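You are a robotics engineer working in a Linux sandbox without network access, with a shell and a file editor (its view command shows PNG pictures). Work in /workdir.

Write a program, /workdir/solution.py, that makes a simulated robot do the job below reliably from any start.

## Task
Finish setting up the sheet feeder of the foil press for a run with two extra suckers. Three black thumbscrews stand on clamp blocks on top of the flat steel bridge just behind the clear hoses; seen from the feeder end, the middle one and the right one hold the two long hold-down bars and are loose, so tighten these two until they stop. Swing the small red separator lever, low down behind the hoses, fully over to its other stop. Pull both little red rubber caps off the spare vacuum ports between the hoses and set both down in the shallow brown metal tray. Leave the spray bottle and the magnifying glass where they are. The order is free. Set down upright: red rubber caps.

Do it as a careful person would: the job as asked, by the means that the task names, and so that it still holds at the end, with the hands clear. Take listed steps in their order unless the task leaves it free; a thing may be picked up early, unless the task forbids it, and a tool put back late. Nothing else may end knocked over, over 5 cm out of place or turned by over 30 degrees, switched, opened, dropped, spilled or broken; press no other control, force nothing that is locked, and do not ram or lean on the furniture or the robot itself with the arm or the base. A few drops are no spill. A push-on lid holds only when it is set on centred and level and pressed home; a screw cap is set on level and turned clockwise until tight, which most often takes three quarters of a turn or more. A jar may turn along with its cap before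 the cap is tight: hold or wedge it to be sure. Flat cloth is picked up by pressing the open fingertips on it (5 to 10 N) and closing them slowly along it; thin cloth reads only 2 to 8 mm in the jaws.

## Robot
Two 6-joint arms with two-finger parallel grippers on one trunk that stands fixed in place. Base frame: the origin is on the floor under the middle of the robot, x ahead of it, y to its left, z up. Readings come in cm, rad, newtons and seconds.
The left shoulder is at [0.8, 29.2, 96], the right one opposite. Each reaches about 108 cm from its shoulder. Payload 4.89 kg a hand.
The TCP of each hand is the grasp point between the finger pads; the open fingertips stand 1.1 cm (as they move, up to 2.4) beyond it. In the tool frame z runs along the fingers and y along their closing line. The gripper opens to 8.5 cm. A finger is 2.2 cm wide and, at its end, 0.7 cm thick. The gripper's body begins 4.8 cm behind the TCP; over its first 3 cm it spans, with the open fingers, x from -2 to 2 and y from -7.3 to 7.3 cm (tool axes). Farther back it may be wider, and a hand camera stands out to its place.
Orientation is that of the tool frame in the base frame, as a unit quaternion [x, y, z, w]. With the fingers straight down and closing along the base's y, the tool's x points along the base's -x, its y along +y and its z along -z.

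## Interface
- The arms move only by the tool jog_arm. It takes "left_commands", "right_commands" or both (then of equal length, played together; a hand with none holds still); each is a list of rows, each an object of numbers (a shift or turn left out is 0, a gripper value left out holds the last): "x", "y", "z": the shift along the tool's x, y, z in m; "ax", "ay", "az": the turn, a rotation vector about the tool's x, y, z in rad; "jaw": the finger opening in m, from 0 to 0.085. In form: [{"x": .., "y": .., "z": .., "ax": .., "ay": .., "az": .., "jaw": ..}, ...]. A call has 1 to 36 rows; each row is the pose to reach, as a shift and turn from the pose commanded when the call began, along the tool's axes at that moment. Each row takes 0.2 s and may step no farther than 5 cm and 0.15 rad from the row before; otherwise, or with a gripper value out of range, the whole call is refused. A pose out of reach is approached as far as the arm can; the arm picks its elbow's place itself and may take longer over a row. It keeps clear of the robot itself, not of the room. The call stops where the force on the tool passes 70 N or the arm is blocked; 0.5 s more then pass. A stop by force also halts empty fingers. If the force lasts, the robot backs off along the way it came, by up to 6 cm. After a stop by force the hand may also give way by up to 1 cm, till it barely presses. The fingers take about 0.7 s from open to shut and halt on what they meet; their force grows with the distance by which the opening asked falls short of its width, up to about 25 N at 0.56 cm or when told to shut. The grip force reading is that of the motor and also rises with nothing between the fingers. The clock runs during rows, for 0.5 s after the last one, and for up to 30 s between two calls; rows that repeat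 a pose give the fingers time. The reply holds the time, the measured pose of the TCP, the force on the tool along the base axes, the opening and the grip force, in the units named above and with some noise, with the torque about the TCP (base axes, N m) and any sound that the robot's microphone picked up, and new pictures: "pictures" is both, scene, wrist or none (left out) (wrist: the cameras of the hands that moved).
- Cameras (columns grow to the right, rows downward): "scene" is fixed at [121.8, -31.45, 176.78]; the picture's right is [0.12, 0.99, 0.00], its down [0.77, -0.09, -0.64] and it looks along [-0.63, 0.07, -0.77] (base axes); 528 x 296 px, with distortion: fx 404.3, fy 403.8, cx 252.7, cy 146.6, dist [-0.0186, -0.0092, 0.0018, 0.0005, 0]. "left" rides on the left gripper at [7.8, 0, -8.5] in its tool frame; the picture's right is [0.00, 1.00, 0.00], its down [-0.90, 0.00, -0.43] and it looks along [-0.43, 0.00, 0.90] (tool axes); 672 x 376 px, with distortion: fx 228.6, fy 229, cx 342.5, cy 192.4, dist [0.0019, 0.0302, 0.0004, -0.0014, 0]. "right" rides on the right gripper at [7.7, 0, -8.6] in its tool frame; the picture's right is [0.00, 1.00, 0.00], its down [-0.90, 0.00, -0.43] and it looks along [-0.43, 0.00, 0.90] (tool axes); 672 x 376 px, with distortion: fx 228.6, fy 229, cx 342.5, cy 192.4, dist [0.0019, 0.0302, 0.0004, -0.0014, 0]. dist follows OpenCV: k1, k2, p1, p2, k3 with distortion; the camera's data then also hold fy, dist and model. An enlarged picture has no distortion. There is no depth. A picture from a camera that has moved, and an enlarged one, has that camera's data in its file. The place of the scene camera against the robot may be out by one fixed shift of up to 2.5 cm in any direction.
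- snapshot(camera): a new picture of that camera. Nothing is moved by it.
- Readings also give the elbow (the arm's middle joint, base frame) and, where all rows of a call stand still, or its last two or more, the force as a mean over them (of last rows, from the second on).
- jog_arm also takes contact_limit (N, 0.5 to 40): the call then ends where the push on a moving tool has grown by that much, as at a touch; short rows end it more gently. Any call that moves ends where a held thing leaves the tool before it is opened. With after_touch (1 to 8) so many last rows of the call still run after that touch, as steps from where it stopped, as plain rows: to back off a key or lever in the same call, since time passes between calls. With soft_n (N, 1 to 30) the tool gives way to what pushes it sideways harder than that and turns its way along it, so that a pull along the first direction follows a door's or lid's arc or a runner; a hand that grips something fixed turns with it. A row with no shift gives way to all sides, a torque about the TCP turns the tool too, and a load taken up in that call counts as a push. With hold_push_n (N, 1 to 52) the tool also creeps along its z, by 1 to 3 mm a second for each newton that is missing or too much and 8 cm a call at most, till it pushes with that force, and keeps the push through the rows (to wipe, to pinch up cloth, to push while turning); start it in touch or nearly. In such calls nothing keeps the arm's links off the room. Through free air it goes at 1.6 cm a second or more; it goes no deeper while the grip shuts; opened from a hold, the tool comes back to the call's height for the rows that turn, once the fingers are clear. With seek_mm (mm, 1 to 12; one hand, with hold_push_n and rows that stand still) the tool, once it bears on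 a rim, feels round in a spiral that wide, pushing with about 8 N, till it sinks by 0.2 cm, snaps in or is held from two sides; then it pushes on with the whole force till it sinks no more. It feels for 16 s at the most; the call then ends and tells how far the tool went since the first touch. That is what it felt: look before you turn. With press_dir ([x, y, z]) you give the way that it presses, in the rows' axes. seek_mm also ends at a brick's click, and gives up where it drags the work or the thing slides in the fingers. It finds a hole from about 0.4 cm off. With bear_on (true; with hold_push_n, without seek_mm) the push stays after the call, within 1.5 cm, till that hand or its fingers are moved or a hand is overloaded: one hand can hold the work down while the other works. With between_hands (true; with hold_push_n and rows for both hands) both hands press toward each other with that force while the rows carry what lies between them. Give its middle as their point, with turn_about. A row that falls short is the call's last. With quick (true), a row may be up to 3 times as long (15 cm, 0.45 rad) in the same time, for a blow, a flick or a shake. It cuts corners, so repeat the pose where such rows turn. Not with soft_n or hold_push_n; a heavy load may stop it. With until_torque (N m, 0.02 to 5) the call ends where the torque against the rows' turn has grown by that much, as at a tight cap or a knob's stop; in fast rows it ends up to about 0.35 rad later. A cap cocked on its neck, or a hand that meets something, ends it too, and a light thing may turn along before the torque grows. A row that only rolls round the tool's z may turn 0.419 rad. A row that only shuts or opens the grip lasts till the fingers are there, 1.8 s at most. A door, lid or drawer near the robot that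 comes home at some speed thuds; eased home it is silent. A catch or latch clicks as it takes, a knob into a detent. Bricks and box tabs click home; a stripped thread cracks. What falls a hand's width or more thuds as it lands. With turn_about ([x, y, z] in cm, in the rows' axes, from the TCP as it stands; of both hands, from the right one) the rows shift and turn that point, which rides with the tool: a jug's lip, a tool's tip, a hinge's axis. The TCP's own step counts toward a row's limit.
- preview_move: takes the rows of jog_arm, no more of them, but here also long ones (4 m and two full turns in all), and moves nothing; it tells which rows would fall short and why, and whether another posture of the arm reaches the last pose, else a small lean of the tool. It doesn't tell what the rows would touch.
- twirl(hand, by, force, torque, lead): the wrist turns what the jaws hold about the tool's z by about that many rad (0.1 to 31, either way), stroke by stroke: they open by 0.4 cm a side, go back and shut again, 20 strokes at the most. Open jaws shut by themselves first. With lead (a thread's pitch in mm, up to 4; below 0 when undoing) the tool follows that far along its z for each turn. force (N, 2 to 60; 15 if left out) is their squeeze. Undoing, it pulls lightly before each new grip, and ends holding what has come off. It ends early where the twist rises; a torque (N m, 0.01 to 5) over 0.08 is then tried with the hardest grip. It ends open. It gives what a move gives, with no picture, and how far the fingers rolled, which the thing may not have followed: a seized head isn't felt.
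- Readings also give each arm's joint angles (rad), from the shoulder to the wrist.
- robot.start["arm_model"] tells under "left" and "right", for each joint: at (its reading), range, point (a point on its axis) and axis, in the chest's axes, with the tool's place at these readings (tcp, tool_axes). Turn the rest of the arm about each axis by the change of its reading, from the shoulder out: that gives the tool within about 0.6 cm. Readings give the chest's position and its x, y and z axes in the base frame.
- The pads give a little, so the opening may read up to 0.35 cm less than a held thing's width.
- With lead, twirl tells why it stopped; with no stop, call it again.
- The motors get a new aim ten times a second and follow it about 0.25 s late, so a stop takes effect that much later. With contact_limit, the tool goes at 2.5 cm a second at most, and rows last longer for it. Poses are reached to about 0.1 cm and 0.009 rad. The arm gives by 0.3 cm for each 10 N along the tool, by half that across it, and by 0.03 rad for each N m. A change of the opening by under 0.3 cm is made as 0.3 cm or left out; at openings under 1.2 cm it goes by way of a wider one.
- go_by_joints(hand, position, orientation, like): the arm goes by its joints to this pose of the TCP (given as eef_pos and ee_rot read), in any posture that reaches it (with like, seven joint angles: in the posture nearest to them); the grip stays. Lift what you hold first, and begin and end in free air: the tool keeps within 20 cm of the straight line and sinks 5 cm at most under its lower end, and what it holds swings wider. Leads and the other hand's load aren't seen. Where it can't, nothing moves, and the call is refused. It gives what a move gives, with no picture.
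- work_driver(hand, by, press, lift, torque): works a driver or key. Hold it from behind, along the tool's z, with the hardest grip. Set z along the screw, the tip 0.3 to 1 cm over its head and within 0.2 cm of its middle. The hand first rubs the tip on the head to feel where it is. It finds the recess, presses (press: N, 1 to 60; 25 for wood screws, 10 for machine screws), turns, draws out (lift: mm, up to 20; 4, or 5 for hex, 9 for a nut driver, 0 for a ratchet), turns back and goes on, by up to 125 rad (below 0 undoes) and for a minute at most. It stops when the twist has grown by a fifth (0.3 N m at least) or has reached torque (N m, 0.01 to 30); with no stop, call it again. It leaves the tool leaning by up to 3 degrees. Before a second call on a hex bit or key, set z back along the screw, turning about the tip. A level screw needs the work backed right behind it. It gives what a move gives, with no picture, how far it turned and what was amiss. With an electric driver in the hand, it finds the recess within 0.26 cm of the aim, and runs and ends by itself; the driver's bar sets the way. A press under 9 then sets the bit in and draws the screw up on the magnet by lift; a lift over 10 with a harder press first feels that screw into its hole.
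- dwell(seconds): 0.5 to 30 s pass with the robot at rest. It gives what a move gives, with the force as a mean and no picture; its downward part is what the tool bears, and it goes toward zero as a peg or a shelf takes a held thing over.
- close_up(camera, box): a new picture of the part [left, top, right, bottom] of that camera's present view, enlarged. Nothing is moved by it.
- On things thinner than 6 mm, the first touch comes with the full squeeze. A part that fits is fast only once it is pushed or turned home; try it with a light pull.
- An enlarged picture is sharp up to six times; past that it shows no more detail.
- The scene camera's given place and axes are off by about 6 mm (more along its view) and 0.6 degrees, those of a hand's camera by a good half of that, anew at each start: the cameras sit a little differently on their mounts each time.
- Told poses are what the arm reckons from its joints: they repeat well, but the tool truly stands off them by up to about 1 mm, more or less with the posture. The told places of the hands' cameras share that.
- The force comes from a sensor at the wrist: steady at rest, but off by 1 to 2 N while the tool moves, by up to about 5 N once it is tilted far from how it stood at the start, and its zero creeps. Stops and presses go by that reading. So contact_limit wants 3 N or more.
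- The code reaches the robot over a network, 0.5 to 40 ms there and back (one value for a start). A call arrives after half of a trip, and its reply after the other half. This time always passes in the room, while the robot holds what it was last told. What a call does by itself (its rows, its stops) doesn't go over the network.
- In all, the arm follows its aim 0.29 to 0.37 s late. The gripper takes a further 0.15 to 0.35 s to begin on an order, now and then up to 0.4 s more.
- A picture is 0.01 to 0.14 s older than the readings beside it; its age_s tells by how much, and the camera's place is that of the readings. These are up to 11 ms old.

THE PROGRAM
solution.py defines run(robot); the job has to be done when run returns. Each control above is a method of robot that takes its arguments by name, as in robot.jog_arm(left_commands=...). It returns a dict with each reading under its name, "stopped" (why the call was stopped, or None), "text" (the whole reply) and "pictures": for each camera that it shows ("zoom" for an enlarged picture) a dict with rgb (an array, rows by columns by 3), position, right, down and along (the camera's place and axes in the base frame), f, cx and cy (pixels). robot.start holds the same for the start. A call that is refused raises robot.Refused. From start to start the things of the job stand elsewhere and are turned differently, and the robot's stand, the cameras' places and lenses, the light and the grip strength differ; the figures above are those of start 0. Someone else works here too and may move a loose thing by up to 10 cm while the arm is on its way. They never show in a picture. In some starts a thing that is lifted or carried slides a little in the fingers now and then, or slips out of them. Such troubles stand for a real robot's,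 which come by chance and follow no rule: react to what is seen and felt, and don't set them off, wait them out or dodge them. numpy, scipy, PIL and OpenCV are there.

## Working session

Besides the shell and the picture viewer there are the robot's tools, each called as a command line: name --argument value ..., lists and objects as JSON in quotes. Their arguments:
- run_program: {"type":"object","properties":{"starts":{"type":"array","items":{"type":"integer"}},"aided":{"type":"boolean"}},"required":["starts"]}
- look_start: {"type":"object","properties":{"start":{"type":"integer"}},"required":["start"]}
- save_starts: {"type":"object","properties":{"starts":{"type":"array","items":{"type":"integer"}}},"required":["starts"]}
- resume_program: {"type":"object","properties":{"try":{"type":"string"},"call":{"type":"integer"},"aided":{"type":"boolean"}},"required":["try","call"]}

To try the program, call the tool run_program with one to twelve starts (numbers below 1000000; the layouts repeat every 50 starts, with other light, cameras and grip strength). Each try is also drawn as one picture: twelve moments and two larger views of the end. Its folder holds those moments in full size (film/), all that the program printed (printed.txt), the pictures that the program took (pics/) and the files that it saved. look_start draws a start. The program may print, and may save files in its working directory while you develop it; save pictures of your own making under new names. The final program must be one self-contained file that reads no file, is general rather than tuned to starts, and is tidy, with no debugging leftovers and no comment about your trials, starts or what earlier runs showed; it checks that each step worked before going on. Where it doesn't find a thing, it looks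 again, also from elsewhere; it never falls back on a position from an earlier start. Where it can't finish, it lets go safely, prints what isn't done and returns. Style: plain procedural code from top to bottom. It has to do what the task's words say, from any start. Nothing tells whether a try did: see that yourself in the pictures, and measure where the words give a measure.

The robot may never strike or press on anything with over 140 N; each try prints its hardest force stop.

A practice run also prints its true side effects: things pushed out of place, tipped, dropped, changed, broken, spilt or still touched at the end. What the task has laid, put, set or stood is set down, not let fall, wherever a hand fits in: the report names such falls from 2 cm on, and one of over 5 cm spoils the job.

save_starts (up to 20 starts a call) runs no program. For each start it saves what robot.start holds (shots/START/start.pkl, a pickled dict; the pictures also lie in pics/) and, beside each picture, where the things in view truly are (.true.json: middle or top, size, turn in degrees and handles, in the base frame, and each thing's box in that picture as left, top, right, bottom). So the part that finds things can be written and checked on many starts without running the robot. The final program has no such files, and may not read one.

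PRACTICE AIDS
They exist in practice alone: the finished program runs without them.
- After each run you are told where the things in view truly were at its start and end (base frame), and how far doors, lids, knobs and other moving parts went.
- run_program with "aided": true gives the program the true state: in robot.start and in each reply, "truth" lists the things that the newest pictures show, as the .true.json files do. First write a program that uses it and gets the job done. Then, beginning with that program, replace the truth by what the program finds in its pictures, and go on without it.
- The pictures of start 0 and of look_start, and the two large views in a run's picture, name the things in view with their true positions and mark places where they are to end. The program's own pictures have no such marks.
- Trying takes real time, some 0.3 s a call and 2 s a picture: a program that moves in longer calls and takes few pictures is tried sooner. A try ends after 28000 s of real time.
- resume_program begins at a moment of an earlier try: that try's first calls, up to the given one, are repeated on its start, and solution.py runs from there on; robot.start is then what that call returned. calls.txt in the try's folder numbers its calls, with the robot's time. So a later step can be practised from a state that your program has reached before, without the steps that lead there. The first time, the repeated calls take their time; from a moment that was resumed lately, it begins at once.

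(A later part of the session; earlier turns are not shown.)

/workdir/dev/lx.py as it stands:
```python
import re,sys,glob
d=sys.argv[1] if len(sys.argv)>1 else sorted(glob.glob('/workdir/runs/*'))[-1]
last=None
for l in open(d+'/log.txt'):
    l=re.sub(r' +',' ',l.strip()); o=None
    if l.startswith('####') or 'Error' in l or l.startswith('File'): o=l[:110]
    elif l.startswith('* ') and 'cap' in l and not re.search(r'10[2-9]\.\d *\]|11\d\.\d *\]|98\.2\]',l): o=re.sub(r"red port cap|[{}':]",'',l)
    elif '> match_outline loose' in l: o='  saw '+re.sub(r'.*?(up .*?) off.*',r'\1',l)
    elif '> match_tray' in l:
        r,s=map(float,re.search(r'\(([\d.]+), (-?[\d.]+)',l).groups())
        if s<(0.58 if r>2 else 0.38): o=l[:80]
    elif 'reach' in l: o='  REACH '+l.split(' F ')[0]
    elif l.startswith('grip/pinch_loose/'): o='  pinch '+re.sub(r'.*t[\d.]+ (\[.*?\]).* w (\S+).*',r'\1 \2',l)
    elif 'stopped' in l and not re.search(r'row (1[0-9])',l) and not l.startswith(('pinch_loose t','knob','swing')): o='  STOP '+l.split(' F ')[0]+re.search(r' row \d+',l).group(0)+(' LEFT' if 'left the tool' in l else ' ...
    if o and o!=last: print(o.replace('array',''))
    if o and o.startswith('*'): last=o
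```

```bash
cd /workdir/dev; sed -i "s/o='  pinch '+re.sub(r'.\*t\[\\\\d.\]+ (\\\\\[.\*?\\\\\]).\* w (\\\\S+).\*',r'\\\\1 \\\\2',l)/&/" lx.py; python lx.py | awk '/^  pinch/{n++; if(n%3)next} {print}' | head -130
```

```text
#### drop 0 0 0
* right  [-30.2 -22.5 100.1] tilt 97, yaw -118.0
  saw up 0.55 lie 0.75 flip 0.69 at [-30.27 -22.44 99.9 ] #30 0.75
  pinch [-30.08 -22.83 101.98] 1.01
* right  [-28.9 -22. 100.2] tilt 1, yaw -135.0
  saw up 0.77 lie 0.41 flip 0.40 at [-28.96 -22.06 99.9 ] #0 0.77
#### standing [([-29. , -21.99, 100.12])]
#### drop 1 4.6 0
* right  [-25.8 -23.8 100.2] tilt 179, yaw -138.0
  saw up 0.76 lie 0.44 flip 0.41 at [-25.81 -23.9 99.9 ] #0 0.76
  pinch [-26.64 -23.88 101.97] 1.09
* right  [-28.7 -24.5 100.1] tilt 179, yaw 132.0
  saw up 0.75 lie 0.42 flip 0.39 at [-28.68 -24.53 99.9 ] #0 0.75
  pinch [-28.25 -24.55 101.95] 1.01
* right  [-28.7 -22.1 100.1] tilt 98, yaw 44.0
  saw up 0.55 lie 0.76 flip 0.69 at [-28.77 -21.99 99.9 ] #28 0.76
  pinch [-28.74 -22.48 101.98] 1.01
* right  [-28.7 -22. 100.2] tilt 1, yaw 45.0
  saw up 0.77 lie 0.41 flip 0.39 at [-28.78 -22.06 99.9 ] #0 0.77
#### standing [([-28.83, -21.98, 100.12])]
#### drop 2 0 -3.8
* right  [-30.1 -26.5 100. ] tilt 97, yaw 44.0
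  saw up 0.57 lie 0.76 flip 0.72 at [-30.19 -26.5 99.9 ] #28 0.76
  pinch [-30.11 -25.65 101.9 ] 1.05
* right  [-28.7 -24.8 100. ] tilt 97, yaw 46.0
  saw up 0.56 lie 0.76 flip 0.70 at [-28.75 -24.63 99.9 ] #28 0.76
  pinch [-28.71 -25.06 101.91] 1.05
* right  [-28.7 -22.2 100.2] tilt 1, yaw 42.0
  saw up 0.77 lie 0.41 flip 0.39 at [-28.82 -22.15 99.9 ] #0 0.77
#### standing [([-28.85, -22.07, 100.12])]
#### drop 3 -4.6 1
* right  [-34.2 -22. 100.1] tilt 97, yaw 67.0
  saw up 0.51 lie 0.74 flip 0.67 at [-34.4 -21.91 99.9 ] #30 0.74
  pinch [-33.58 -21.96 101.99] 1.64
* right  [-28.7 -24.7 100. ] tilt 96, yaw 154.0
  saw up 0.48 lie 0.75 flip 0.67 at [-28.86 -24.67 99.9 ] #3 0.75
  pinch [-28.43 -24.56 101.96] 1.05
* right  [-28.7 -22.2 100.2] tilt 1, yaw 43.0
  saw up 0.77 lie 0.41 flip 0.40 at [-28.75 -22.17 99.9 ] #0 0.77
#### standing [([-28.8 , -22.11, 100.12])]
#### drop 4 1 3.8
* right  [-28.7 -19.2 100.1] tilt 97, yaw 65.0
  saw up 0.56 lie 0.75 flip 0.68 at [-28.86 -19.09 99.9 ] #30 0.75
  pinch [-28.61 -19.48 102.06] 1.01
* right  [-28.7 -22.5 100.2] tilt 1, yaw 45.0
  saw up 0.77 lie 0.41 flip 0.40 at [-28.79 -22.38 99.9 ] #0 0.77
#### standing [([-28.83, -22.31, 100.12])]
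#### drop 5 4.4 -3.6
* right  [-25. -26.6 99.9] tilt 93, yaw 72.0
  saw up 0.56 lie 0.74 flip 0.71 at [-25.09 -26.56 99.9 ] #31 0.74
  STOP pinch_loose/stand_up/settle_caps t759.4 [-25.16 -25.68 102.54] row 6
  pinch [-25.15 -25.68 102.77] 0.0
  STOP pinch_loose/stand_up/settle_caps t766.1 [-25.06 -25.69 104.83] row 3 LEFT
* right  [-24.9 -26.7 99.9] tilt 93, yaw 68.0
  saw up 0.55 lie 0.75 flip 0.72 at [-25.04 -26.63 99.9 ] #30 0.75
  STOP pinch_loose/stand_up/settle_caps t787.8 [-25.03 -25.71 102.5 ] row 7
  pinch [-25.01 -25.71 102.77] 0.0
  STOP pinch_loose/stand_up/settle_caps t795.1 [-25.09 -25.76 104.78] row 3 LEFT
* right  [-25. -26.9 99.9] tilt 93, yaw 47.0
  saw up 0.47 lie 0.75 flip 0.72 at [-25.01 -26.9 99.9 ] #28 0.75
  pinch [-25.09 -26.07 101.89] 1.33
* right  [-35.9 -15.9 100.2] tilt 92, yaw -30.0
  saw up 0.53 lie 0.76 flip 0.72 at [-36.05 -15.74 99.9 ] #32 0.76
  pinch [-35.96 -16.53 102.05] 1.05
* right  [-33.4 -21.9 100. ] tilt 89, yaw -44.0
  saw up 0.52 lie 0.76 flip 0.71 at [-33.52 -21.98 99.9 ] #10 0.76
  pinch [-33.68 -21.09 101.99] 1.09
* right  [-33.7 -21.8 100. ] tilt 89, yaw -43.0
  saw up 0.51 lie 0.75 flip 0.71 at [-33.82 -21.89 99.9 ] #10 0.75
  pinch [-33.8 -21.31 101.98] 1.09
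* right  [-33.7 -20.3 103. ] tilt 74, yaw 139.0
* right  [-33.7 -19.5 100.3] tilt 2, yaw 136.0
  saw up 0.76 lie 0.42 flip 0.41 at [-33.84 -19.43 99.9 ] #0 0.76
#### standing [([-33.84, -19.37, 100.12])]
#### drop 6 -4.4 3.6
* right  [-39.5 -16.7 100.2] tilt 93, yaw -45.0
  saw up 0.38 lie 0.75 flip 0.69 at [-39.68 -16.5 99.9 ] #28 0.75
  pinch [-38.93 -16.37 102.11] 1.36
* right  [-33.4 -21.9 100. ] tilt 91, yaw -11.0
  saw up 0.49 lie 0.76 flip 0.69 at [-33.61 -21.9 99.9 ] #1 0.76
  pinch [-33.1 -21.82 102.01] 1.09
* right  [-33.4 -19.6 100.2] tilt 2, yaw 132.0
  saw up 0.77 lie 0.41 flip 0.41 at [-33.52 -19.64 99.9 ] #0 0.77
#### standing [([-33.55, -19.56, 100.12])]
```

```bash
cd /workdir/dev; wc -l sol.py; cat sol.py
```

```text
803 sol.py
"""Finish setting up the sheet feeder of the foil press, with the left hand and its camera.

Once the press is found, places are given in the press frame: origin on the floor under the right
thumbscrew, x away from the feeder end, y to the left, z up. Lengths are in cm, angles in degrees.
"""
import cv2
import numpy as np
from scipy import ndimage
from scipy.optimize import least_squares
from scipy.spatial.transform import Rotation

# How the press is built. Where it stands, and each part's exact place, is measured in the pictures.
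LAYOUT = {
    'middle thumbscrew': (0.0, 10.5, 97.1),
    'right thumbscrew': (0.0, 0.0, 97.15),
    'lever': (-8.6, -0.7, 91.1),
    'right cap': (-15.6, 4.75, 98.2),
    'left cap': (-15.6, 11.9, 98.2),
}
# Level patches by which the press is recognised: x range, y range, height, shade, weight.
PATCHES = [
    ((-30.2, -19.0), (-8.8, 19.9), 87.0, 'cream', 3),
    ((-37.0, -32.5), (-14.0, 26.0), 87.0, 'dark', 1),
    ((-32.0, -21.0), (-14.0, -10.3), 87.0, 'dark', 1),
    ((-32.0, -21.0), (22.0, 26.0), 87.0, 'dark', 1),
    ((-36.0, -22.0), (25.5, 28.8), 98.8, 'dark', 1),
    ((-36.0, -3.0), (30.3, 35.0), 98.8, 'light', 1),
    ((-20.0, -6.0), (-24.0, -18.0), 99.0, 'light', 1),
]
# What lies over the pile of card, seen from the side as circles: x, z, radius.
OVER_PILE = np.array([(-27.4, 90.5, 0.6), (-22.5, 90.35, 0.25), (-18.7, 92.0, 0.5), (-16.2, 90.0, 0.9), (-17.2, 96.0, 0.6),
                      (-16.0, 100.0, 0.9), (-16.0, 103.0, 0.9), (-16.0, 106.0, 0.9)])
PILE_TOP = 87.0
PORT_TILT = -21.0
LEVER_SWING = 40.0
CAP_HEIGHT = 1.44
CAP_RADIUS = 0.5
TRAY_SIZE = (13.0, 11.3)
TRAY_FLOOR = 99.4

# The hand seen from the side, as boxes in the tool frame: lowest x and z, highest x and z.
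HAND = np.array([(-1.1, -1.3, 1.1, 2.4), (-1.4, -3.0, 1.4, -1.3), (-1.7, -4.8, 1.7, -3.0), (-2.1, -7.0, 2.1, -4.8),
                 (-6.0, -11.5, 9.5, -7.0), (-4.2, -30.0, 4.2, -11.5)])
CAMERA = np.array([7.8, 0.0, -8.5])
LONGEST_ARM = 81.1
SHORTEST_ARM = 15.8
SAFE_HEIGHT = 138.0
LANE = -24.8
PAD_CORNER = np.array([1.1, 0.0, 2.4])
UP = np.array([0.0, 0.0, 1.0])

job = {}


# ---------------------------------------------------------------- geometry

def turn(axis, degrees):
    return Rotation.from_euler(axis, degrees, degrees=True).as_matrix()


def facing(heading, pitch=0.0):
    """Tool axes with the fingers down, then swung forward by pitch toward the heading."""
    return turn('z', heading) @ turn('y', -pitch) @ np.diag([-1.0, 1.0, -1.0])


def to_base(point):
    return job['origin'] + np.asarray(point, float) @ job['axes'].T


def to_press(point):
    return (np.asarray(point, float) - job['origin']) @ job['axes']


def bearing_of(point):
    way = np.asarray(point, float) - to_press(job['shoulder'])
    return np.degrees(np.arctan2(way[1], way[0]))


def stretch(position, axes):
    """How far the left upper arm and forearm have to span for this pose of the tool."""
    wrist = position - 24.2 * axes[:, 2] - to_press(job['shoulder'])
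    bearing = np.arctan2(wrist[1], wrist[0]) + np.arcsin(min(1.0, 13.4 / np.hypot(*wrist[:2])))
    across = np.array([-np.sin(bearing), np.cos(bearing), 0.0])
    link = np.cross(across, axes[:, 2])
    link *= np.sign(link[:2] @ wrist[:2]) / np.linalg.norm(link)
    return np.linalg.norm(wrist - 10.0 * link + 13.4 * across)


def leaned(point, axes, offset=(0.0, 0.0, 0.0)):
    """The pose that puts the tool's offset on the point, leaned outward as far as the reach demands."""
    outward = turn('z', bearing_of(point))
    for lean in np.arange(0.0, 70.0, 0.5):
        tool = outward @ turn('y', -lean) @ outward.T @ axes
        position = np.asarray(point, float) - tool @ offset
        if stretch(position, tool) < LONGEST_ARM:
            break
    return position, tool


# ---------------------------------------------------------------- moving

def base_pose(hand):
    reply = job['reply']
    return np.array(reply[hand + '_eef_pos'], float), Rotation.from_quat(reply[hand + '_ee_rot']).as_matrix()


def tool_pose(hand='left'):
    position, axes = base_pose(hand)
    return to_press(position), job['axes'].T @ axes


def move(poses, step=4.0, swing=0.13, jaw=None, hand='left', **options):
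    """Go through the poses in rows of at most step cm and swing rad. False if the arm was stopped."""
    path = [job['aim'].get(hand) or base_pose(hand)]
    for position, axes in poses:
        start, start_axes = path[-1]
        shift = to_base(position) - start
        twist = Rotation.from_matrix(start_axes.T @ job['axes'] @ axes).as_rotvec()
        count = int(max(np.linalg.norm(shift) / step, np.linalg.norm(twist) / swing)) + 1
        for share in np.arange(1, count + 1) / count:
            path.append((start + share * shift, start_axes @ Rotation.from_rotvec(share * twist).as_matrix()))
    for first in range(0, len(path) - 1, 36):
        (start, start_axes), *part = path[first:first + 37]
        rows = []
        for position, axes in part:
            shift = (position - start) @ start_axes / 100
            twist = Rotation.from_matrix(start_axes.T @ axes).as_rotvec()
            rows.append(dict(zip(('x', 'y', 'z', 'ax', 'ay', 'az'), [*shift.tolist(), *twist.tolist()])))
            if jaw is not None:
                rows[-1]['jaw'] = jaw / 100
        job['reply'] = job['robot'].jog_arm(**{hand + '_commands': rows}, **options)
        arrived = not job['reply']['stopped'] and 'out of reach' not in job['reply']['text']
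        job['aim'][hand] = part[-1] if arrived else None
        if job['reply']['stopped']:
            return False
    return True


def travel(poses, **options):
    """A move through free air, where nothing should stop the arm."""
    if not move(poses, **options):
        raise RuntimeError(f"the arm was stopped on its way ({job['reply']['stopped']})")


def grip(width):
    job['reply'] = job['robot'].jog_arm(left_commands=[{'jaw': width / 100}] * 2)
    return job['reply']['left_grip_width']


def rise(height, hand='left'):
    position, axes = tool_pose(hand)
    travel([(np.append(position[:2], max(position[2], height)), axes)], hand=hand)


# ---------------------------------------------------------------- seeing

def look():
    """Let the hand settle and take a picture with its camera."""
    job['reply'] = job['robot'].jog_arm(left_commands=[{}], pictures='wrist')
    job['aim']['left'] = None
    return job['reply']['pictures']['left']


def lens(picture):
    """Place and axes (right, down, along) of a picture's camera, with the mount's error taken out."""
    axes = np.column_stack([picture['right'], picture['down'], picture['along']])
    place = picture['position'] + axes @ job['mount'][:3]
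    return to_press(place), job['axes'].T @ axes @ Rotation.from_rotvec(job['mount'][3:]).as_matrix()


def project(picture, points):
    place, axes = lens(picture)
    x, y, z = np.moveaxis((np.asarray(points, float) - place) @ axes, -1, 0)
    x, y = x / np.maximum(z, 0.01), y / np.maximum(z, 0.01)
    k1, k2, p1, p2, k3 = picture.get('dist', np.zeros(5))
    r = x * x + y * y
    gain = 1 + r * (k1 + r * (k2 + r * k3))
    u = picture['cx'] + picture['f'] * (x * gain + 2 * p1 * x * y + p2 * (r + 2 * x * x))
    v = picture['cy'] + picture.get('fy', picture['f']) * (y * gain + p1 * (r + 2 * y * y) + 2 * p2 * x * y)
    return np.stack([u, v], -1)


def on_level(picture, pixels, height):
    """Where the rays through the pixels meet a level plane. Nearly flat rays end far away."""
    inner = np.array([[picture['f'], 0, picture['cx']], [0, picture.get('fy', picture['f']), picture['cy']], [0, 0, 1]])
    bend = np.asarray(picture.get('dist', np.zeros(5)), float)
    flat = cv2.undistortPoints(np.asarray(pixels, float).reshape(-1, 1, 2), inner, bend).reshape(-1, 2)
    place, axes = lens(picture)
    ways = np.column_stack([flat, np.ones(len(flat))]) @ axes.T
    return place + ways * (height - place[2]) / np.minimum(ways[:, 2:], -0.01)


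def view_angles(picture):
    """For each pixel, the tangents of its angles to the right of and below the camera's axis."""
    v, u = np.indices(picture['rgb'].shape[:2])
    return (u - picture['cx']) / picture['f'], (v - picture['cy']) / picture['f']


def pixels_per_cm(picture, point):
    place, axes = lens(picture)
    return picture['f'] / max((point - place) @ axes[:, 2], 0.01)


def sample(image, picture, points):
    pixels = project(picture, points).clip(-9, 9999).astype(np.float32)
    return cv2.remap(image, pixels, None, cv2.INTER_LINEAR, borderMode=cv2.BORDER_REPLICATE)


def enlarge(picture, point, radius):
    """A close-up of what lies within the radius of the point, or None if that is out of view."""
    centre = project(picture, point)
    size = picture['rgb'].shape[1::-1]
    if (centre < 10).any() or (centre + 10 > size).any():
        return None
    half = max(radius * pixels_per_cm(picture, point), 32)
    box = [int(edge) for edge in (*np.maximum(centre - half, 0), *np.minimum(centre + half, size))]
    return job['robot'].close_up(camera='left', box=box)['pictures']['zoom']


def slopes(image, blur):
    image = cv2.GaussianBlur(image, (0, 0), blur)
    return np.dstack([cv2.Sobel(image, cv2.CV_32F, 1, 0), cv2.Sobel(image, cv2.CV_32F, 0, 1)]) * np.float32(blur / 3.2)


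def redness(picture):
    rgb = picture['rgb'].astype(np.float32)
    return np.clip(((rgb[..., 0] - rgb[..., 1:].max(2)) / (rgb[..., 0] + 12) - 0.15) / 0.2, 0, 1)


def darkness(picture):
    return -np.log(picture['rgb'].astype(np.float32).mean(2) + 8)


def lathe(profile):
    around = np.linspace(0, 2 * np.pi, 36, endpoint=False)
    return np.array([(radius * np.cos(a), radius * np.sin(a), height) for radius, height in profile for a in around])


def knob_shape():
    return [lathe([(1.08, -0.27), (1.08, 0.15)])]


def cap_shape(axes):
    return [lathe([(0.5, -0.72), (0.5, 0.3), (0.44, 0.52), (0.3, 0.66), (0.1, 0.72)]) @ axes.T]


def lever_shape(swing):
    blade = np.array([(x, y, z) for x in (-0.13, 0.13) for y in (-0.46, 0.46) for z in (0.0, 4.6)])
    return [blade @ turn('y', swing).T, lathe([(0.26, -0.6), (0.26, 2.17)]) @ turn('x', 90).T]


def match_outline(picture, shade, point, shapes, reach):
    """Slide the outline of each shape (a list of convex bodies) over the edges of the shade, up to reach cm
    from the point. Gives for each shape how well it fits, from 0 to 1, and the pixel of its origin."""
    scale = pixels_per_cm(picture, point)
    blur = max(0.06 * scale, 1.0)
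    edges = slopes(shade, blur)
    edges /= np.linalg.norm(edges, axis=2, keepdims=True) + 0.25
    span = int(reach * scale) + 1
    too_far = np.hypot(*(np.indices((2 * span + 1,) * 2) - span)) > span
    fits = []
    for shape in shapes:
        outlines = [project(picture, point + body) for body in shape]
        low = np.floor(np.vstack(outlines).min(0) - 3 * blur)
        width, height = np.ceil(np.vstack(outlines).max(0) + 3 * blur - low).astype(int)
        mask = np.zeros((height, width), np.uint8)
        for outline in outlines:
            cv2.fillConvexPoly(mask, cv2.convexHull(np.int32((outline - low) * 16)), 255, cv2.LINE_8, 4)
        normals = slopes(mask / np.float32(255), blur / 2)
        window = cv2.warpAffine(edges, np.column_stack([np.eye(2), span - low]), (width + 2 * span, height + 2 * span))
        scores = cv2.matchTemplate(window, normals, cv2.TM_CCORR) / np.linalg.norm(normals, axis=2).sum()
        scores[too_far] = 0
        _, score, _, corner = cv2.minMaxLoc(scores)
        fits.append((score, project(picture, point) + corner - span))
    return fits


# ---------------------------------------------------------------- finding the press, its parts and the tray

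def shade_maps(picture):
    rgb = cv2.GaussianBlur(picture['rgb'].astype(np.float32), (0, 0), 1.0) + 4
    grey = rgb.mean(2)
    light = np.tanh(2 * np.log(grey / (0.45 * np.percentile(grey, 90))))
    yellow = (rgb[..., :2].mean(2) - rgb[..., 2]) / grey
    cream = np.minimum(light, np.clip((yellow - np.median(yellow)) / 0.04 - 1, -1, 1))
    x, y = view_angles(picture)
    past_fingers = (y < 0.12) | ((abs(x) < 0.27) & (y < 0.55))
    past_fingers[[0, -1]] = past_fingers[:, [0, -1]] = False
    return {'cream': cream * past_fingers, 'light': light * past_fingers, 'dark': -light * past_fingers}


def agreement(picture, maps, stands):
    """How well the picture shows the patches of the press for each stand (x, y, yaw), from -1 to 1."""
    cos, sin = np.cos(np.radians(stands[:, 2:])), np.sin(np.radians(stands[:, 2:]))
    total = 0
    for *ranges, height, shade, weight in PATCHES:
        x, y = (a.ravel() for a in np.meshgrid(*(np.linspace(a, b, int((b - a) / 2.5) + 2) for a, b in ranges)))
        points = np.dstack(np.broadcast_arrays(stands[:, :1] + cos * x - sin * y, stands[:, 1:2] + sin * x + cos * y, height))
        total = total + weight * sample(maps[shade], picture, points).mean(1)
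    return total / sum(patch[-1] for patch in PATCHES)


def match_press(picture):
    """Look for the pile of cream card and the press around it. If it is there, move the frame onto it."""
    maps = shade_maps(picture)
    v, u = np.nonzero(maps['cream'] > 0.5)
    spots = on_level(picture, np.column_stack([u, v]), PILE_TOP)[:, :2] if len(u) else np.zeros((0, 2))
    spots = spots[np.linalg.norm(spots - lens(picture)[0][:2], axis=1) < 120]
    if len(spots) < 50:
        return False
    spots = np.unique(np.round(spots / 3), axis=0) * 3
    spots = spots[::len(spots) // 500 + 1]
    pile = np.mean(PATCHES[0][:2], axis=1)
    stands = np.vstack([np.column_stack([spots - turn('z', yaw)[:2, :2] @ pile, np.full(len(spots), yaw)])
                        for yaw in range(-180, 180, 6)])
    grid = np.indices((7, 7, 7)).reshape(3, -1).T - 3
    for step in (1.0, 0.5, 0.25, 0.12):
        scores = agreement(picture, maps, stands)
        best = stands[np.argmax(scores)]
        stands = best + grid * [step, step, 2 * step]
    if scores.max() < 0.63:
        return False
    job['origin'], job['axes'] = to_base([*best[:2], 0.0]), job['axes'] @ turn('z', best[2])
    return True


def adjust():
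    """Fit the stand of the press, the camera's mount and the place of each part to all sightings so far."""
    origin, axes = job['origin'], job['axes']

    def errors(values):
        job['origin'], job['axes'], job['mount'] = origin + values[:3], axes @ turn('z', values[3]), values[4:10]
        job['parts'] = {name: LAYOUT[name] + offset for name, offset in zip(LAYOUT, values[10:].reshape(-1, 3))}
        misses = [(project(picture, job['parts'][name]) - pixel) / scale for name, picture, pixel, scale in job['sightings']]
        return np.append(np.ravel(misses) / 0.05, values / spread)

    spread = np.array([5.0, 5.0, 0.5, 5.0] + [0.4] * 3 + [0.007] * 3 + [0.1] * 3 * len(LAYOUT))
    errors(least_squares(errors, np.zeros(len(spread)), loss='soft_l1', f_scale=1.5, x_scale=spread, max_nfev=40).x)


def sight(name, picture, reach):
< truncated lines 344-477 >
...ight above."""
    go_over_pile()
    for place in ((-30, -21, 122), (-27, -17, 127), (-34, -15, 125), (-22, -18, 124)):
        picture = look_down(place)
        score, yaw, middle = match_tray(picture, (-26, -22), 15.0, range(-88, 92, 4))
        if score > 0.52:
            job['tray'], job['tray yaw'] = middle, yaw
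            if np.linalg.norm(middle[:2] - place[:2]) > 3.0:
                picture = look_down((max(middle[0], -31), middle[1], 123))
            job['caps'] = loose_caps(picture, TRAY_FLOOR, (-40, -29), (-13, -14))
            return True
    return False


def standing_caps():
    return [centre for centre, heading in job['caps'] if heading is None and wall_gaps(centre).min() > 0]


def wall_gaps(point):
    """How far a point is inside the tray's walls that lie toward its +x, +y, -x and -y."""
    x, y, _ = (point - job['tray']) @ turn('z', job['tray yaw'])
    return np.tile(TRAY_SIZE, 2) / 2 - 0.4 - (x, y, -x, -y)


# ---------------------------------------------------------------- the thumbscrews

def knob_hold(head, turned, pitch, lift=0.0):
    """The pose with the fingertips on a thumbscrew's head, turned clockwise about it. The camera is on top."""
    axes = facing(bearing_of(head) - 5 - turned, pitch) @ turn('z', 180)
    return head - 1.6 * axes[:, 2] + lift * UP, axes


def knob_stroke(head, pitch):
    """Turn the gripped head clockwise by one stroke. Gives how far it went if it met its stop, else None."""
    if move([knob_hold(head, turned, pitch) for turned in range(5, 36, 5)], swing=0.03, until_torque=0.2):
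        return None
    begun, now = knob_hold(head, 0, pitch)[1][:, 1], tool_pose()[1][:, 1]
    turned = np.degrees(np.arctan2(np.cross(now, begun)[2], now @ begun))
    move([knob_hold(head, turned + 7, pitch)] * 2, swing=0.04)
    return turned


def tighten(name):
    """Turn a thumbscrew stroke by stroke until it stops, and a fresh grip gets it no farther."""
    for _ in range(3):
        head = job['parts'][name]
        pitch = next((pitch for pitch in range(46)
                      if max(stretch(*knob_hold(head, turned, pitch, 2.0)) for turned in (0, 35)) < LONGEST_ARM), 45)
        hovers = [leaned(*knob_hold(head, turned, pitch, lift)) for turned, lift in ((10, 7), (0, 10), (25, 5))]
        if not sight_from(name, hovers, jaw=3.4, step=2.0):
            continue
        head = job['parts'][name]
        travel([knob_hold(head, 0, pitch, 3.0)], step=1.0)
        met_stop = tight = False
        if move([knob_hold(head, 0, pitch)], step=0.5, contact_limit=8):
            for _ in range(30):
                if tight or not 1.8 < grip(0.0) < 2.6:
                    break
                turned = knob_stroke(head, pitch)
                grip(3.4)
                travel([knob_hold(head, 0, pitch)])
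                tight = met_stop and turned is not None and turned < 22
                met_stop = turned is not None
        grip(3.4)
        travel([knob_hold(head, 0, pitch, 2.0), hovers[0]], step=2.0)
        if tight:
            return True
    return False


# ---------------------------------------------------------------- the lever

def lever_hold(swing, lift=0.0, back=0.0):
    """The pose with the end of the lever's blade between the fingertips, leaning away from hoses and bridge."""
    share = swing / LEVER_SWING
    axes = turn('y', 14 - 17 * share) @ turn('x', -10 - 4 * share) @ facing(90)
    tip = job['parts']['lever'] + turn('y', swing) @ (-0.15, 0.0, 3.8) + (-back, 0.0, lift)
    return leaned(tip, axes, (0.0, 1.0, 2.4))


def swing_lever():
    """Push the lever over with the inside of a finger until it stops, and see that it stays there."""
    gate = leaned((-1, -1, 103), facing(95))
    travel([gate], step=2.0, jaw=2.0)
    done = False
    for force in (4, 6, 8, None):
        if not sight_from('lever', [lever_hold(25, 4.0), lever_hold(35, 5.0), lever_hold(15, 5.0)], step=1.0):
            continue
        done = job['swing'] >= LEVER_SWING - 3 and force != 4
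        if done or force is None:
            break
        begin = np.clip(job['swing'], 0, LEVER_SWING - 5)
        if move([lever_hold(begin, 1.8, 0.5), lever_hold(begin, 0.0, 0.5)], step=0.5, contact_limit=8):
            move([lever_hold(swing) for swing in np.arange(begin, LEVER_SWING + 11, 5)], step=0.15, contact_limit=force)
        position, axes = tool_pose()
        travel([(position + (-0.5, 0.0, 0.2), axes), (position + (-0.5, 0.0, 2.5), axes)], step=1.0)
    travel([gate, leaned((1, -1, 108), facing(100)), leaned((-1, 0, 116), facing(100)), leaned((-10, 0, 118), facing(90))], step=2.0)
    return done


# ---------------------------------------------------------------- the caps

def holds_cap():
    return 0.6 < job['reply']['left_grip_width'] < 1.8


def clear_of_hoses():
    """Bring the held cap to the lane along the feeder end, where the hand is free to turn."""
    move([leaned((LANE, tool_pose()[0][1] - 1.0, 101.0), facing(0, 30), PAD_CORNER)], step=2.5)
    if holds_cap():
        move([leaned((LANE, -9.0, 101.8), facing(-45, 25), PAD_CORNER)], step=2.5)


def pull_cap(name):
    """Pinch a cap aslant from the feeder end, with the corners of the pads just short of its open end, and draw
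    it off along its port. Gives the pitch of the hand against the cap, or None if the cap stays on."""
    port = turn('y', PORT_TILT) @ turn('z', 20 if name == 'left cap' else 0)
    back = -(port @ facing(0, 60))[:, 2]

    def hold(pitch, away=0.0, lift=0.0):
        tool = port @ facing(0, pitch)
        return job['parts'][name] - 0.57 * port[:, 2] - tool @ PAD_CORNER + away * back + lift * UP, tool

    pitch = next((pitch for pitch in range(42, 28, -2) if stretch(*hold(pitch, 4.0)) > SHORTEST_ARM), 28)
    go_over_pile()
    travel([hold(20, 7.0, 3.0)], jaw=1.8)
    pinched = False
    for _ in range(3):
        if not sight_from(name, [hold(pitch, 4.0), hold(pitch - 12, 6.0, 1.0), hold(20, 7.0, 3.0)], step=2.5, jaw=1.8):
            return pitch if pinched else None
        travel([hold(pitch, 3.5)], step=2.5)
        if move([hold(pitch)], step=0.4, contact_limit=12) and grip(0.0) < 1.4 and holds_cap():
            pinched = True
            position, tool = hold(pitch)
            position = position + 1.6 * port[:, 2]
            move([(position, tool)], step=0.2)
            if holds_cap():
                move([(position + 4.0 * back * (1, 1, 0), tool)], step=1.0)
            if holds_cap():
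                clear_of_hoses()
                return pitch
        grip(1.8)
    travel([hold(pitch, 4.0), hold(20, 7.0, 3.0)], step=1.0)
    return None


def tray_hold(spot, pitch, lift=0.0):
    """The pose with the pads' low corners over a spot, coming from the pile's side as far as the reach allows."""
    for heading in range(-90, -50, 3):
        tool = facing(heading, pitch)
        if stretch(spot + 2.0 * UP - tool @ PAD_CORNER, tool) < LONGEST_ARM:
            break
    return leaned(spot + lift * UP, tool, PAD_CORNER)


def free_spot(pitch):
    """A place on the tray's floor, within reach and away from the walls, where the hand spares the caps that stand there."""
    spots = [job['tray'] + turn('z', job['tray yaw']) @ (x / 2, y / 2, 0.0) for x in range(-5, 6) for y in range(-4, 5)]
    caps, tool = standing_caps(), facing(-75, pitch)
    wanted = job['tray'] + ((-1.0, 2.0, 0.0) if caps else (1.5, -1.0, 0.0))

    def cost(spot):
        crowding = sum(max(0.0, 3.8 - np.linalg.norm((spot - cap)[:2])) + max(0.0, (cap - spot)[1]) for cap in caps)
        too_far = max(0.0, stretch(spot - tool @ PAD_CORNER, tool) - LONGEST_ARM + 1.0)
        return np.linalg.norm(spot - wanted) + 10 * crowding + 3 * too_far

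    return min(spots, key=cost)


def put_in_tray(pitch):
    """Carry the held cap low to the tray, see that the tray is still there, lower the cap by touch with
    the hand at this pitch, and let go."""
    if holds_cap():
        move([tray_hold(free_spot(pitch), 15, 3.0)], step=2.5)
    if holds_cap() and match_tray(look(), job['tray'], 1.0, [job['tray yaw']])[0] < 0.28:
        survey_tray()
        go_over_pile()
        move([tray_hold(free_spot(pitch), 15, 6.0)], step=2.5)
    spot = free_spot(pitch)
    if holds_cap():
        move([tray_hold(spot, pitch, 3.0), tray_hold(spot, pitch, 1.4)], step=1.5)
    if holds_cap():
        move([tray_hold(spot, pitch, -0.8)], step=0.1, contact_limit=3)
    grip(2.2)
    position, tool = tool_pose()
    travel([leaned(position + 3.0 * UP, tool)], step=1.0)


def pinch_loose(centre, tool, offset, run_up):
    """Go down on a loose cap till the fingertips touch the floor, pinch it at this offset in the tool and lift it."""
    position, forward = centre - tool @ offset, tool[:, 2]
    travel([(position - run_up * forward, tool)], step=2.5, jaw=2.5)
    if move([(position - 0.8 * forward, tool)], step=0.5, contact_limit=5):
        move([(position + 0.7 * forward, tool)], step=0.1, contact_limit=3)
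        move([(tool_pose()[0] + 0.1 * UP, tool)], jaw=1.9)
        for width in (1.5, 1.2, 0.0):
            grip(width)
    move([(position - run_up * forward, tool)], step=1.0)
    return holds_cap()


def facing_down(heading):
    """Turn the hand, fingers down, to a heading or as near to it as the wrist goes. Gives the tool's axes."""
    middle = bearing_of(tool_pose()[0]) + 12
    return facing(middle + np.clip((heading - middle + 180) % 360 - 180, -166, 166))


def holds_on_pile(centre):
    """The pinches within reach for a cap on the pile, with the jaws closing along the rods. Gives for each the pitch,
    the cap's offset in the tool, and the lesser of two margins: of the pads over the cap and of the hand to the rods."""
    holds = []
    for pitch in range(-20, 46, 2):
        tool, sin, cos = facing(0, pitch), np.sin(np.radians(pitch)), np.cos(np.radians(pitch))
        if not SHORTEST_ARM < stretch(centre - 2.2 * tool[:, 2], tool) < LONGEST_ARM:
            continue
        for x in np.arange(-1.5, 1.6, 0.1):
            offset = np.array([x, 0.0, PAD_CORNER[2] - (CAP_RADIUS - 0.1 - PAD_CORNER[0] * abs(sin) + x * sin) / cos])
            circles = ((np.insert(OVER_PILE[:, :2], 1, centre[1], axis=1) - centre) @ tool + offset)[:, None, ::2]
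            outside = np.maximum(HAND[:, :2] - circles, circles - HAND[:, 2:]).clip(0)
            room = (np.linalg.norm(outside, axis=2).min(1) - OVER_PILE[:, 2]).min()
            holds.append((pitch, offset, min(room, (PAD_CORNER - abs(offset))[::2].min() + 0.35)))
    return holds


def fetch_from_pile(missed):
    """Search the pile of card for a fallen cap, reach it between the rods and lay it in the tray.
    The pitches that have missed it are kept in the list, so that the next try comes another way."""
    go_over_pile()
    for place in ((LANE, 3, 124), (-32, 6, 122), (-20, 0, 127)):
        caps = loose_caps(look_down(place), PILE_TOP, (-33, -11), (-15, 22))
        if caps:
            break
    else:
        return False
    centre = np.append(caps[0][0][:2], PILE_TOP + CAP_RADIUS)
    holds = [hold for hold in holds_on_pile(centre) if hold[2] > -0.2]
    if not holds:
        return False
    pitch, offset, _ = max(holds, key=lambda hold: hold[2] - 0.15 * sum(abs(hold[0] - other) < 6 for other in missed))
    travel([leaned((-27, centre[1], 114), facing(0, 10))])
    if pinch_loose(centre, facing(0, pitch), offset, 13.0):
        clear_of_hoses()
        put_in_tray(pitch)
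    else:
        missed.append(pitch)
    return True


def stand_up(centre, heading):
    """Stand up a cap that lies free in the tray. One that lies by a wall, or beside the tray, is moved in first."""
    gaps = wall_gaps(centre)
    free = gaps.min() > 2.3
    if free:
        tool, offset = facing_down(heading), (PAD_CORNER[0] + 0.1 - CAP_HEIGHT / 2, 0.0, 2.0)
    else:
        outward = job['tray yaw'] + 90 * np.argmin(gaps) + (0 if gaps.min() > 0 else 180)
        tool, offset = facing_down(outward), (-0.8, 0.0, 2.1)
    travel([leaned(centre + 13.0 * UP, facing(-45)), leaned(centre + 10.0 * UP, tool)])
    tool = leaned(centre + 3.0 * UP, tool, offset)[1]
    held = pinch_loose(centre, tool, offset, 3.0)
    move([leaned(job['tray'] + (1.0, 0.0, 7.0), tool), leaned(job['tray'] + (1.0, 0.0, 7.0), facing(-35))])
    if held:
        put_in_tray(72 if free else 0)


def settle_caps(count):
    """See that so many caps stand upright in the tray. Fetch and stand up any that has fallen."""
    missed = []
    for _ in range(7):
        if not survey_tray() or len(standing_caps()) >= count:
            return
        strays = [cap for cap in job['caps'] if cap[1] is not None or wall_gaps(cap[0]).min() <= 0]
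        if strays:
            stand_up(*strays[0])
        elif not fetch_from_pile(missed):
            return
    survey_tray()


# ---------------------------------------------------------------- the job

def let_go():
    """Open the fingers a little, back out along them and go up clear of the press."""
    position, axes = tool_pose()
    if position[2] < 108:
        grip(min(job['reply']['left_grip_width'] + 1.0, 8.5))
        position = position - 5 * axes[:, 2]
        move([(position, axes)], step=1.0)
    move([leaned(np.append(position[:2], max(position[2], 126)), axes)], step=2.5)


def run(robot):
    job.clear()
    job.update(robot=robot, reply=robot.start, aim={}, origin=np.zeros(3), axes=np.eye(3), caps=[],
               shoulder=np.add(robot.start['arm_model']['left']['point'][0], robot.start['chest position']))
    left_over = {name: f'tighten the {name}' for name in ('middle thumbscrew', 'right thumbscrew')}
    left_over.update({'lever': 'swing the lever over', 'right cap': 'pull off the right cap', 'left cap': 'pull off the left cap',
                      'tray': 'stand both caps in the tray'})
    try:
        rise(SAFE_HEIGHT, 'right')
        rise(SAFE_HEIGHT, 'left')
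        travel([((32, -42, SAFE_HEIGHT), facing(0))], hand='right')
        if not find_press():
            raise RuntimeError('the feeder of the press was not found')

        travel([leaned((1, 9, 112), facing(135))], jaw=3.4)
        for name in ('middle thumbscrew', 'right thumbscrew'):
            if tighten(name):
                del left_over[name]
        if swing_lever():
            del left_over['lever']

        travel([leaned((-22, 0, 118), facing(45))])
        if not survey_tray():
            raise RuntimeError('the tray was not found')
        pulled = 0
        for name in ('right cap', 'left cap'):
            pitch = pull_cap(name)
            if pitch is not None:
                del left_over[name]
                pulled += 1
                put_in_tray(pitch)
                settle_caps(pulled)
        if len(standing_caps()) == 2:
            del left_over['tray']
    except (RuntimeError, robot.Refused) as trouble:
        print('Stopped early:', trouble)
    let_go()
    print('Not done: ' + '; '.join(left_over.values()) if left_over else 'All done.')
```

```bash
cd /workdir/dev; cat hook.py x4.py x3.py mkx.py ed.py lx.py; ls ../runs | tail -20
```

```text
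# ======== development hook
import pickle, time, traceback, inspect
np.set_printoptions(suppress=True, precision=2, linewidth=200)
_OUT = open('log.txt', 'w'); _KEEP = []; _LOG = []
def _p(*a): print(*a, file=_OUT, flush=True)
def _who():
    return '/'.join(f.function for f in inspect.stack(0)[2:6] if f.function in globals() and f.function not in ('move', 'travel', 'run') and f.function[0] != '_')[:34]
class _Robot:
    def __init__(s, r): s.r = r; s.start = r.start; s.Refused = r.Refused
    def __getattr__(s, k): return getattr(s.r, k)
    def jog_arm(s, **k):
        r = s.r.jog_arm(**k); hand = 'left' if 'left_commands' in k else 'right'; F = job['axes']
        extra = [l[:90 + 200 * ("reach" in l)] for l in r['text'].split('\n') if not l.startswith(('time_s', 'left_', 'right_', 'chest', 'left joints', 'right joints', 'pictures', 'truth'))]
        _LOG.append((_who(), hand, r[hand + '_eef_pos'], r[hand + '_ee_rot'], k[hand + '_commands'], r['left_grip_width']))
        if k.get('pictures'):
            _KEEP.append((_who(), r['pictures']['left'], job['origin'], job['axes'], job.get('mount'), r.get('truth')))
            for t in r.get('truth') or []:
                if ('port cap' in t['name'] or 'parts tray' in t['name']) and 'centre' in t and 'tray' in job: _p('      *', t['name'], np.round(to_press(t['centre']), 1), {q: t[q] for q in ('tilt', 'yaw') if q in t})
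        else: _p(f"{_who():20s} t{r['time_s']}", to_press(r[hand + '_eef_pos']), 'F', np.round(F.T @ r[hand + '_force'], 1), 'T', F.T @ r[hand + '_torque'], 'w', r[hand + '_grip_width'], r[hand + '_finger_force'], *extra)
        return r
    def close_up(s, **k):
        r = s.r.close_up(**k); _KEEP.append(('zoom ' + _who(), r['pictures']['zoom'], job['origin'], job['axes'], job.get('mount'), None)); return r
def _wrap(name, tell):
    f = globals()[name]
    def g(*a, **k):
        t = time.process_time(); out = f(*a, **k); _p('  >', name, tell(a, out), f'{time.process_time() - t:.1f}s'); return out
    globals()[name] = g
def _best(a, out):
    i = int(np.argmax([o[0] for o in out])); e = f' up {out[0][0]:.2f} lie {max(o[0] for o in out[1:]):.2f} flip {max(out[(i + 17 + d) % 36 + 1][0] for d in (-1, 0, 1)):.2f}' if len(out) == 37 else ''; return f'{_who()}{e} at {a[2]} #{i} {out[i][0]:.2f} off {(out[i][1] - project(a[0], a[2])) / pixels_per_cm(a[0], a[2])}'
_wrap('match_outline', _best)
_wrap('match_press', lambda a, o: (o, job['origin'], np.degrees(np.arctan2(job['axes'][1, 0], job['axes'][0, 0])).round(1).item()))
_wrap('adjust', lambda a, o: (job['origin'], np.degrees(np.arctan2(job['axes'][1, 0], job['axes'][0, 0])).round(2).item(), job['mount'][:3], np.degrees(job['mount'][3:])))
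_wrap('match_tray', lambda a, o: (a[2], round(o[0], 2), o[1], o[2]))
_wrap('knob_stroke', lambda a, o: o)
_run = run
def run(robot):
    try: _run(_Robot(robot))
    except Exception: traceback.print_exc(); traceback.print_exc(file=_OUT)
    finally: pickle.dump((_KEEP, _LOG, job['origin'], job['axes']), open('keep.pkl', 'wb'))
_wrap('loose_caps', lambda a, o: o)
def _repick():
    c=standing_caps()[0]; go_over_pile()
    tool=facing(-90,42); travel([leaned(c+8*UP,facing(-60,20)),leaned(c+6*UP,tool)])
    off=PAD_CORNER+tool.T@(0.6*UP)
    ok=pinch_loose(c,tool,off,3.0); travel([leaned(c+5*UP,tool)]); return ok
def _run(robot):
    _state(robot); rng=np.random.default_rng(SEED)
    clear_of_hoses()
    for i,(x,y) in enumerate(SPOTS):
        h=rng.uniform(-100,-50); p=rng.uniform(-5,5)
        s=job['tray']+(x,y,0)
        travel([leaned(s+3*UP,facing(h,30),PAD_CORNER),leaned(s+2.0*UP,facing(h,p),PAD_CORNER)])
        _p('#### drop',i,x,y)
        grip(2.5); position,tool=tool_pose(); travel([leaned(position+3*UP,tool)])
        settle_caps(1); _p('#### standing',standing_caps())
        if not standing_caps() or i==len(SPOTS)-1 or not _repick(): break
    let_go()
SEED=1;SPOTS=[(0,0),(4.6,0),(0,-3.8),(-4.6,1),(1,3.8),(4.4,-3.6),(-4.4,3.6)]
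def _repick():
    c=standing_caps()[0]; go_over_pile()
    tool=facing(-90,42); travel([leaned(c+8*UP,facing(-60,20)),leaned(c+6*UP,tool)])
    off=PAD_CORNER+tool.T@(0.6*UP)
    ok=pinch_loose(c,tool,off,3.0); travel([leaned(c+7*UP,tool)]); return ok
def _run(robot):
    _state(robot); rng=np.random.default_rng(SEED)
    move([leaned((LANE,4,101),facing(0,30),PAD_CORNER)],step=2.5)
    for i in range(N):
        x=LANE+rng.uniform(-1.2,1.2); y=rng.uniform(0,11); h=rng.uniform(-45,0); p=rng.uniform(10,35)
        travel([leaned((x,y,102),facing(h,p),PAD_CORNER)])
        _p('#### drop',i,round(x,1),round(y,1))
        robot.jog_arm(left_commands=[{}]); move([leaned((x,y-9,102),facing(h,p),PAD_CORNER)],step=2.0,jaw=2.5); grip(2.5)
        settle_caps(1); _p('#### standing',standing_caps())
        if not standing_caps() or i==N-1 or not _repick(): break
        travel([leaned((LANE,-9,104),facing(-45,25),PAD_CORNER)])
    let_go()
SEED=2;N=7
import sys,pickle,numpy as np
K,LOG,o,F=pickle.load(open(f'/workdir/runs/{sys.argv[1]}/keep.pkl','rb'))
state=f'''
def _state(robot):
    job.update(robot=robot, reply=robot.start, aim={{}}, origin=np.array({o.tolist()}), axes=np.array({F.tolist()}), mount=np.array({K[-1][4].tolist()}), sightings=[],
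               shoulder=np.array([6.,42,96]), parts={{n: np.array(p) for n, p in LAYOUT.items()}}, tray=np.array([-30.6,-21.4,99.4]))
    job['tray yaw']=0; job['caps']=[]
def adjust(): pass
'''
open('/workdir/solution.py','w').write(open('sol.py').read()+open('hook.py').read()+state+open(sys.argv[2]).read())
class Ed:
    def __init__(s,f='sol.py'): s.f=f; s.s=open(f).read()
    def rep(s,a,b):
        assert s.s.count(a)==1,(s.s.count(a),a); s.s=s.s.replace(a,b)
    def between(s,a,b,new):
        assert s.s.count(a)==1,(s.s.count(a),a); i=s.s.index(a); j=s.s.index(b,i); s.s=s.s[:i]+new+s.s[j:]
    def save(s): open(s.f,'w').write(s.s)
import re,sys,glob
d=sys.argv[1] if len(sys.argv)>1 else sorted(glob.glob('/workdir/runs/*'))[-1]
last=None
for l in open(d+'/log.txt'):
    l=re.sub(r' +',' ',l.strip()); o=None
    if l.startswith('####') or 'Error' in l or l.startswith('File'): o=l[:110]
    elif l.startswith('* ') and 'cap' in l and not re.search(r'10[2-9]\.\d *\]|11\d\.\d *\]|98\.2\]',l): o=re.sub(r"red port cap|[{}':]",'',l)
    elif '> match_outline loose' in l: o='  saw '+re.sub(r'.*?(up .*?) off.*',r'\1',l)
    elif '> match_tray' in l:
        r,s=map(float,re.search(r'\(([\d.]+), (-?[\d.]+)',l).groups())
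        if s<(0.58 if r>2 else 0.38): o=l[:80]
    elif 'reach' in l: o='  REACH '+l.split(' F ')[0]
    elif l.startswith('grip/pinch_loose/'): o='  pinch '+re.sub(r'.*t[\d.]+ (\[.*?\]).* w (\S+).*',r'\1 \2',l)
    elif 'stopped' in l and not re.search(r'row (1[0-9])',l) and not l.startswith(('pinch_loose t','knob','swing')): o='  STOP '+l.split(' F ')[0]+re.search(r' row \d+',l).group(0)+(' LEFT' if 'left the tool' in l else '')
    if o and o!=last: print(o.replace('array',''))
    if o and o.startswith('*'): last=o
013_start915
013_start968
014_start657
015_start657
016_start1100
016_start1154
016_start1206
016_start1259
016_start1311
016_start1367
016_start1422
016_start1475
017_start1100
017_start1206
017_start1259
017_start1422
018_start1422
019_start1100
020_start1100
021_start1422
```

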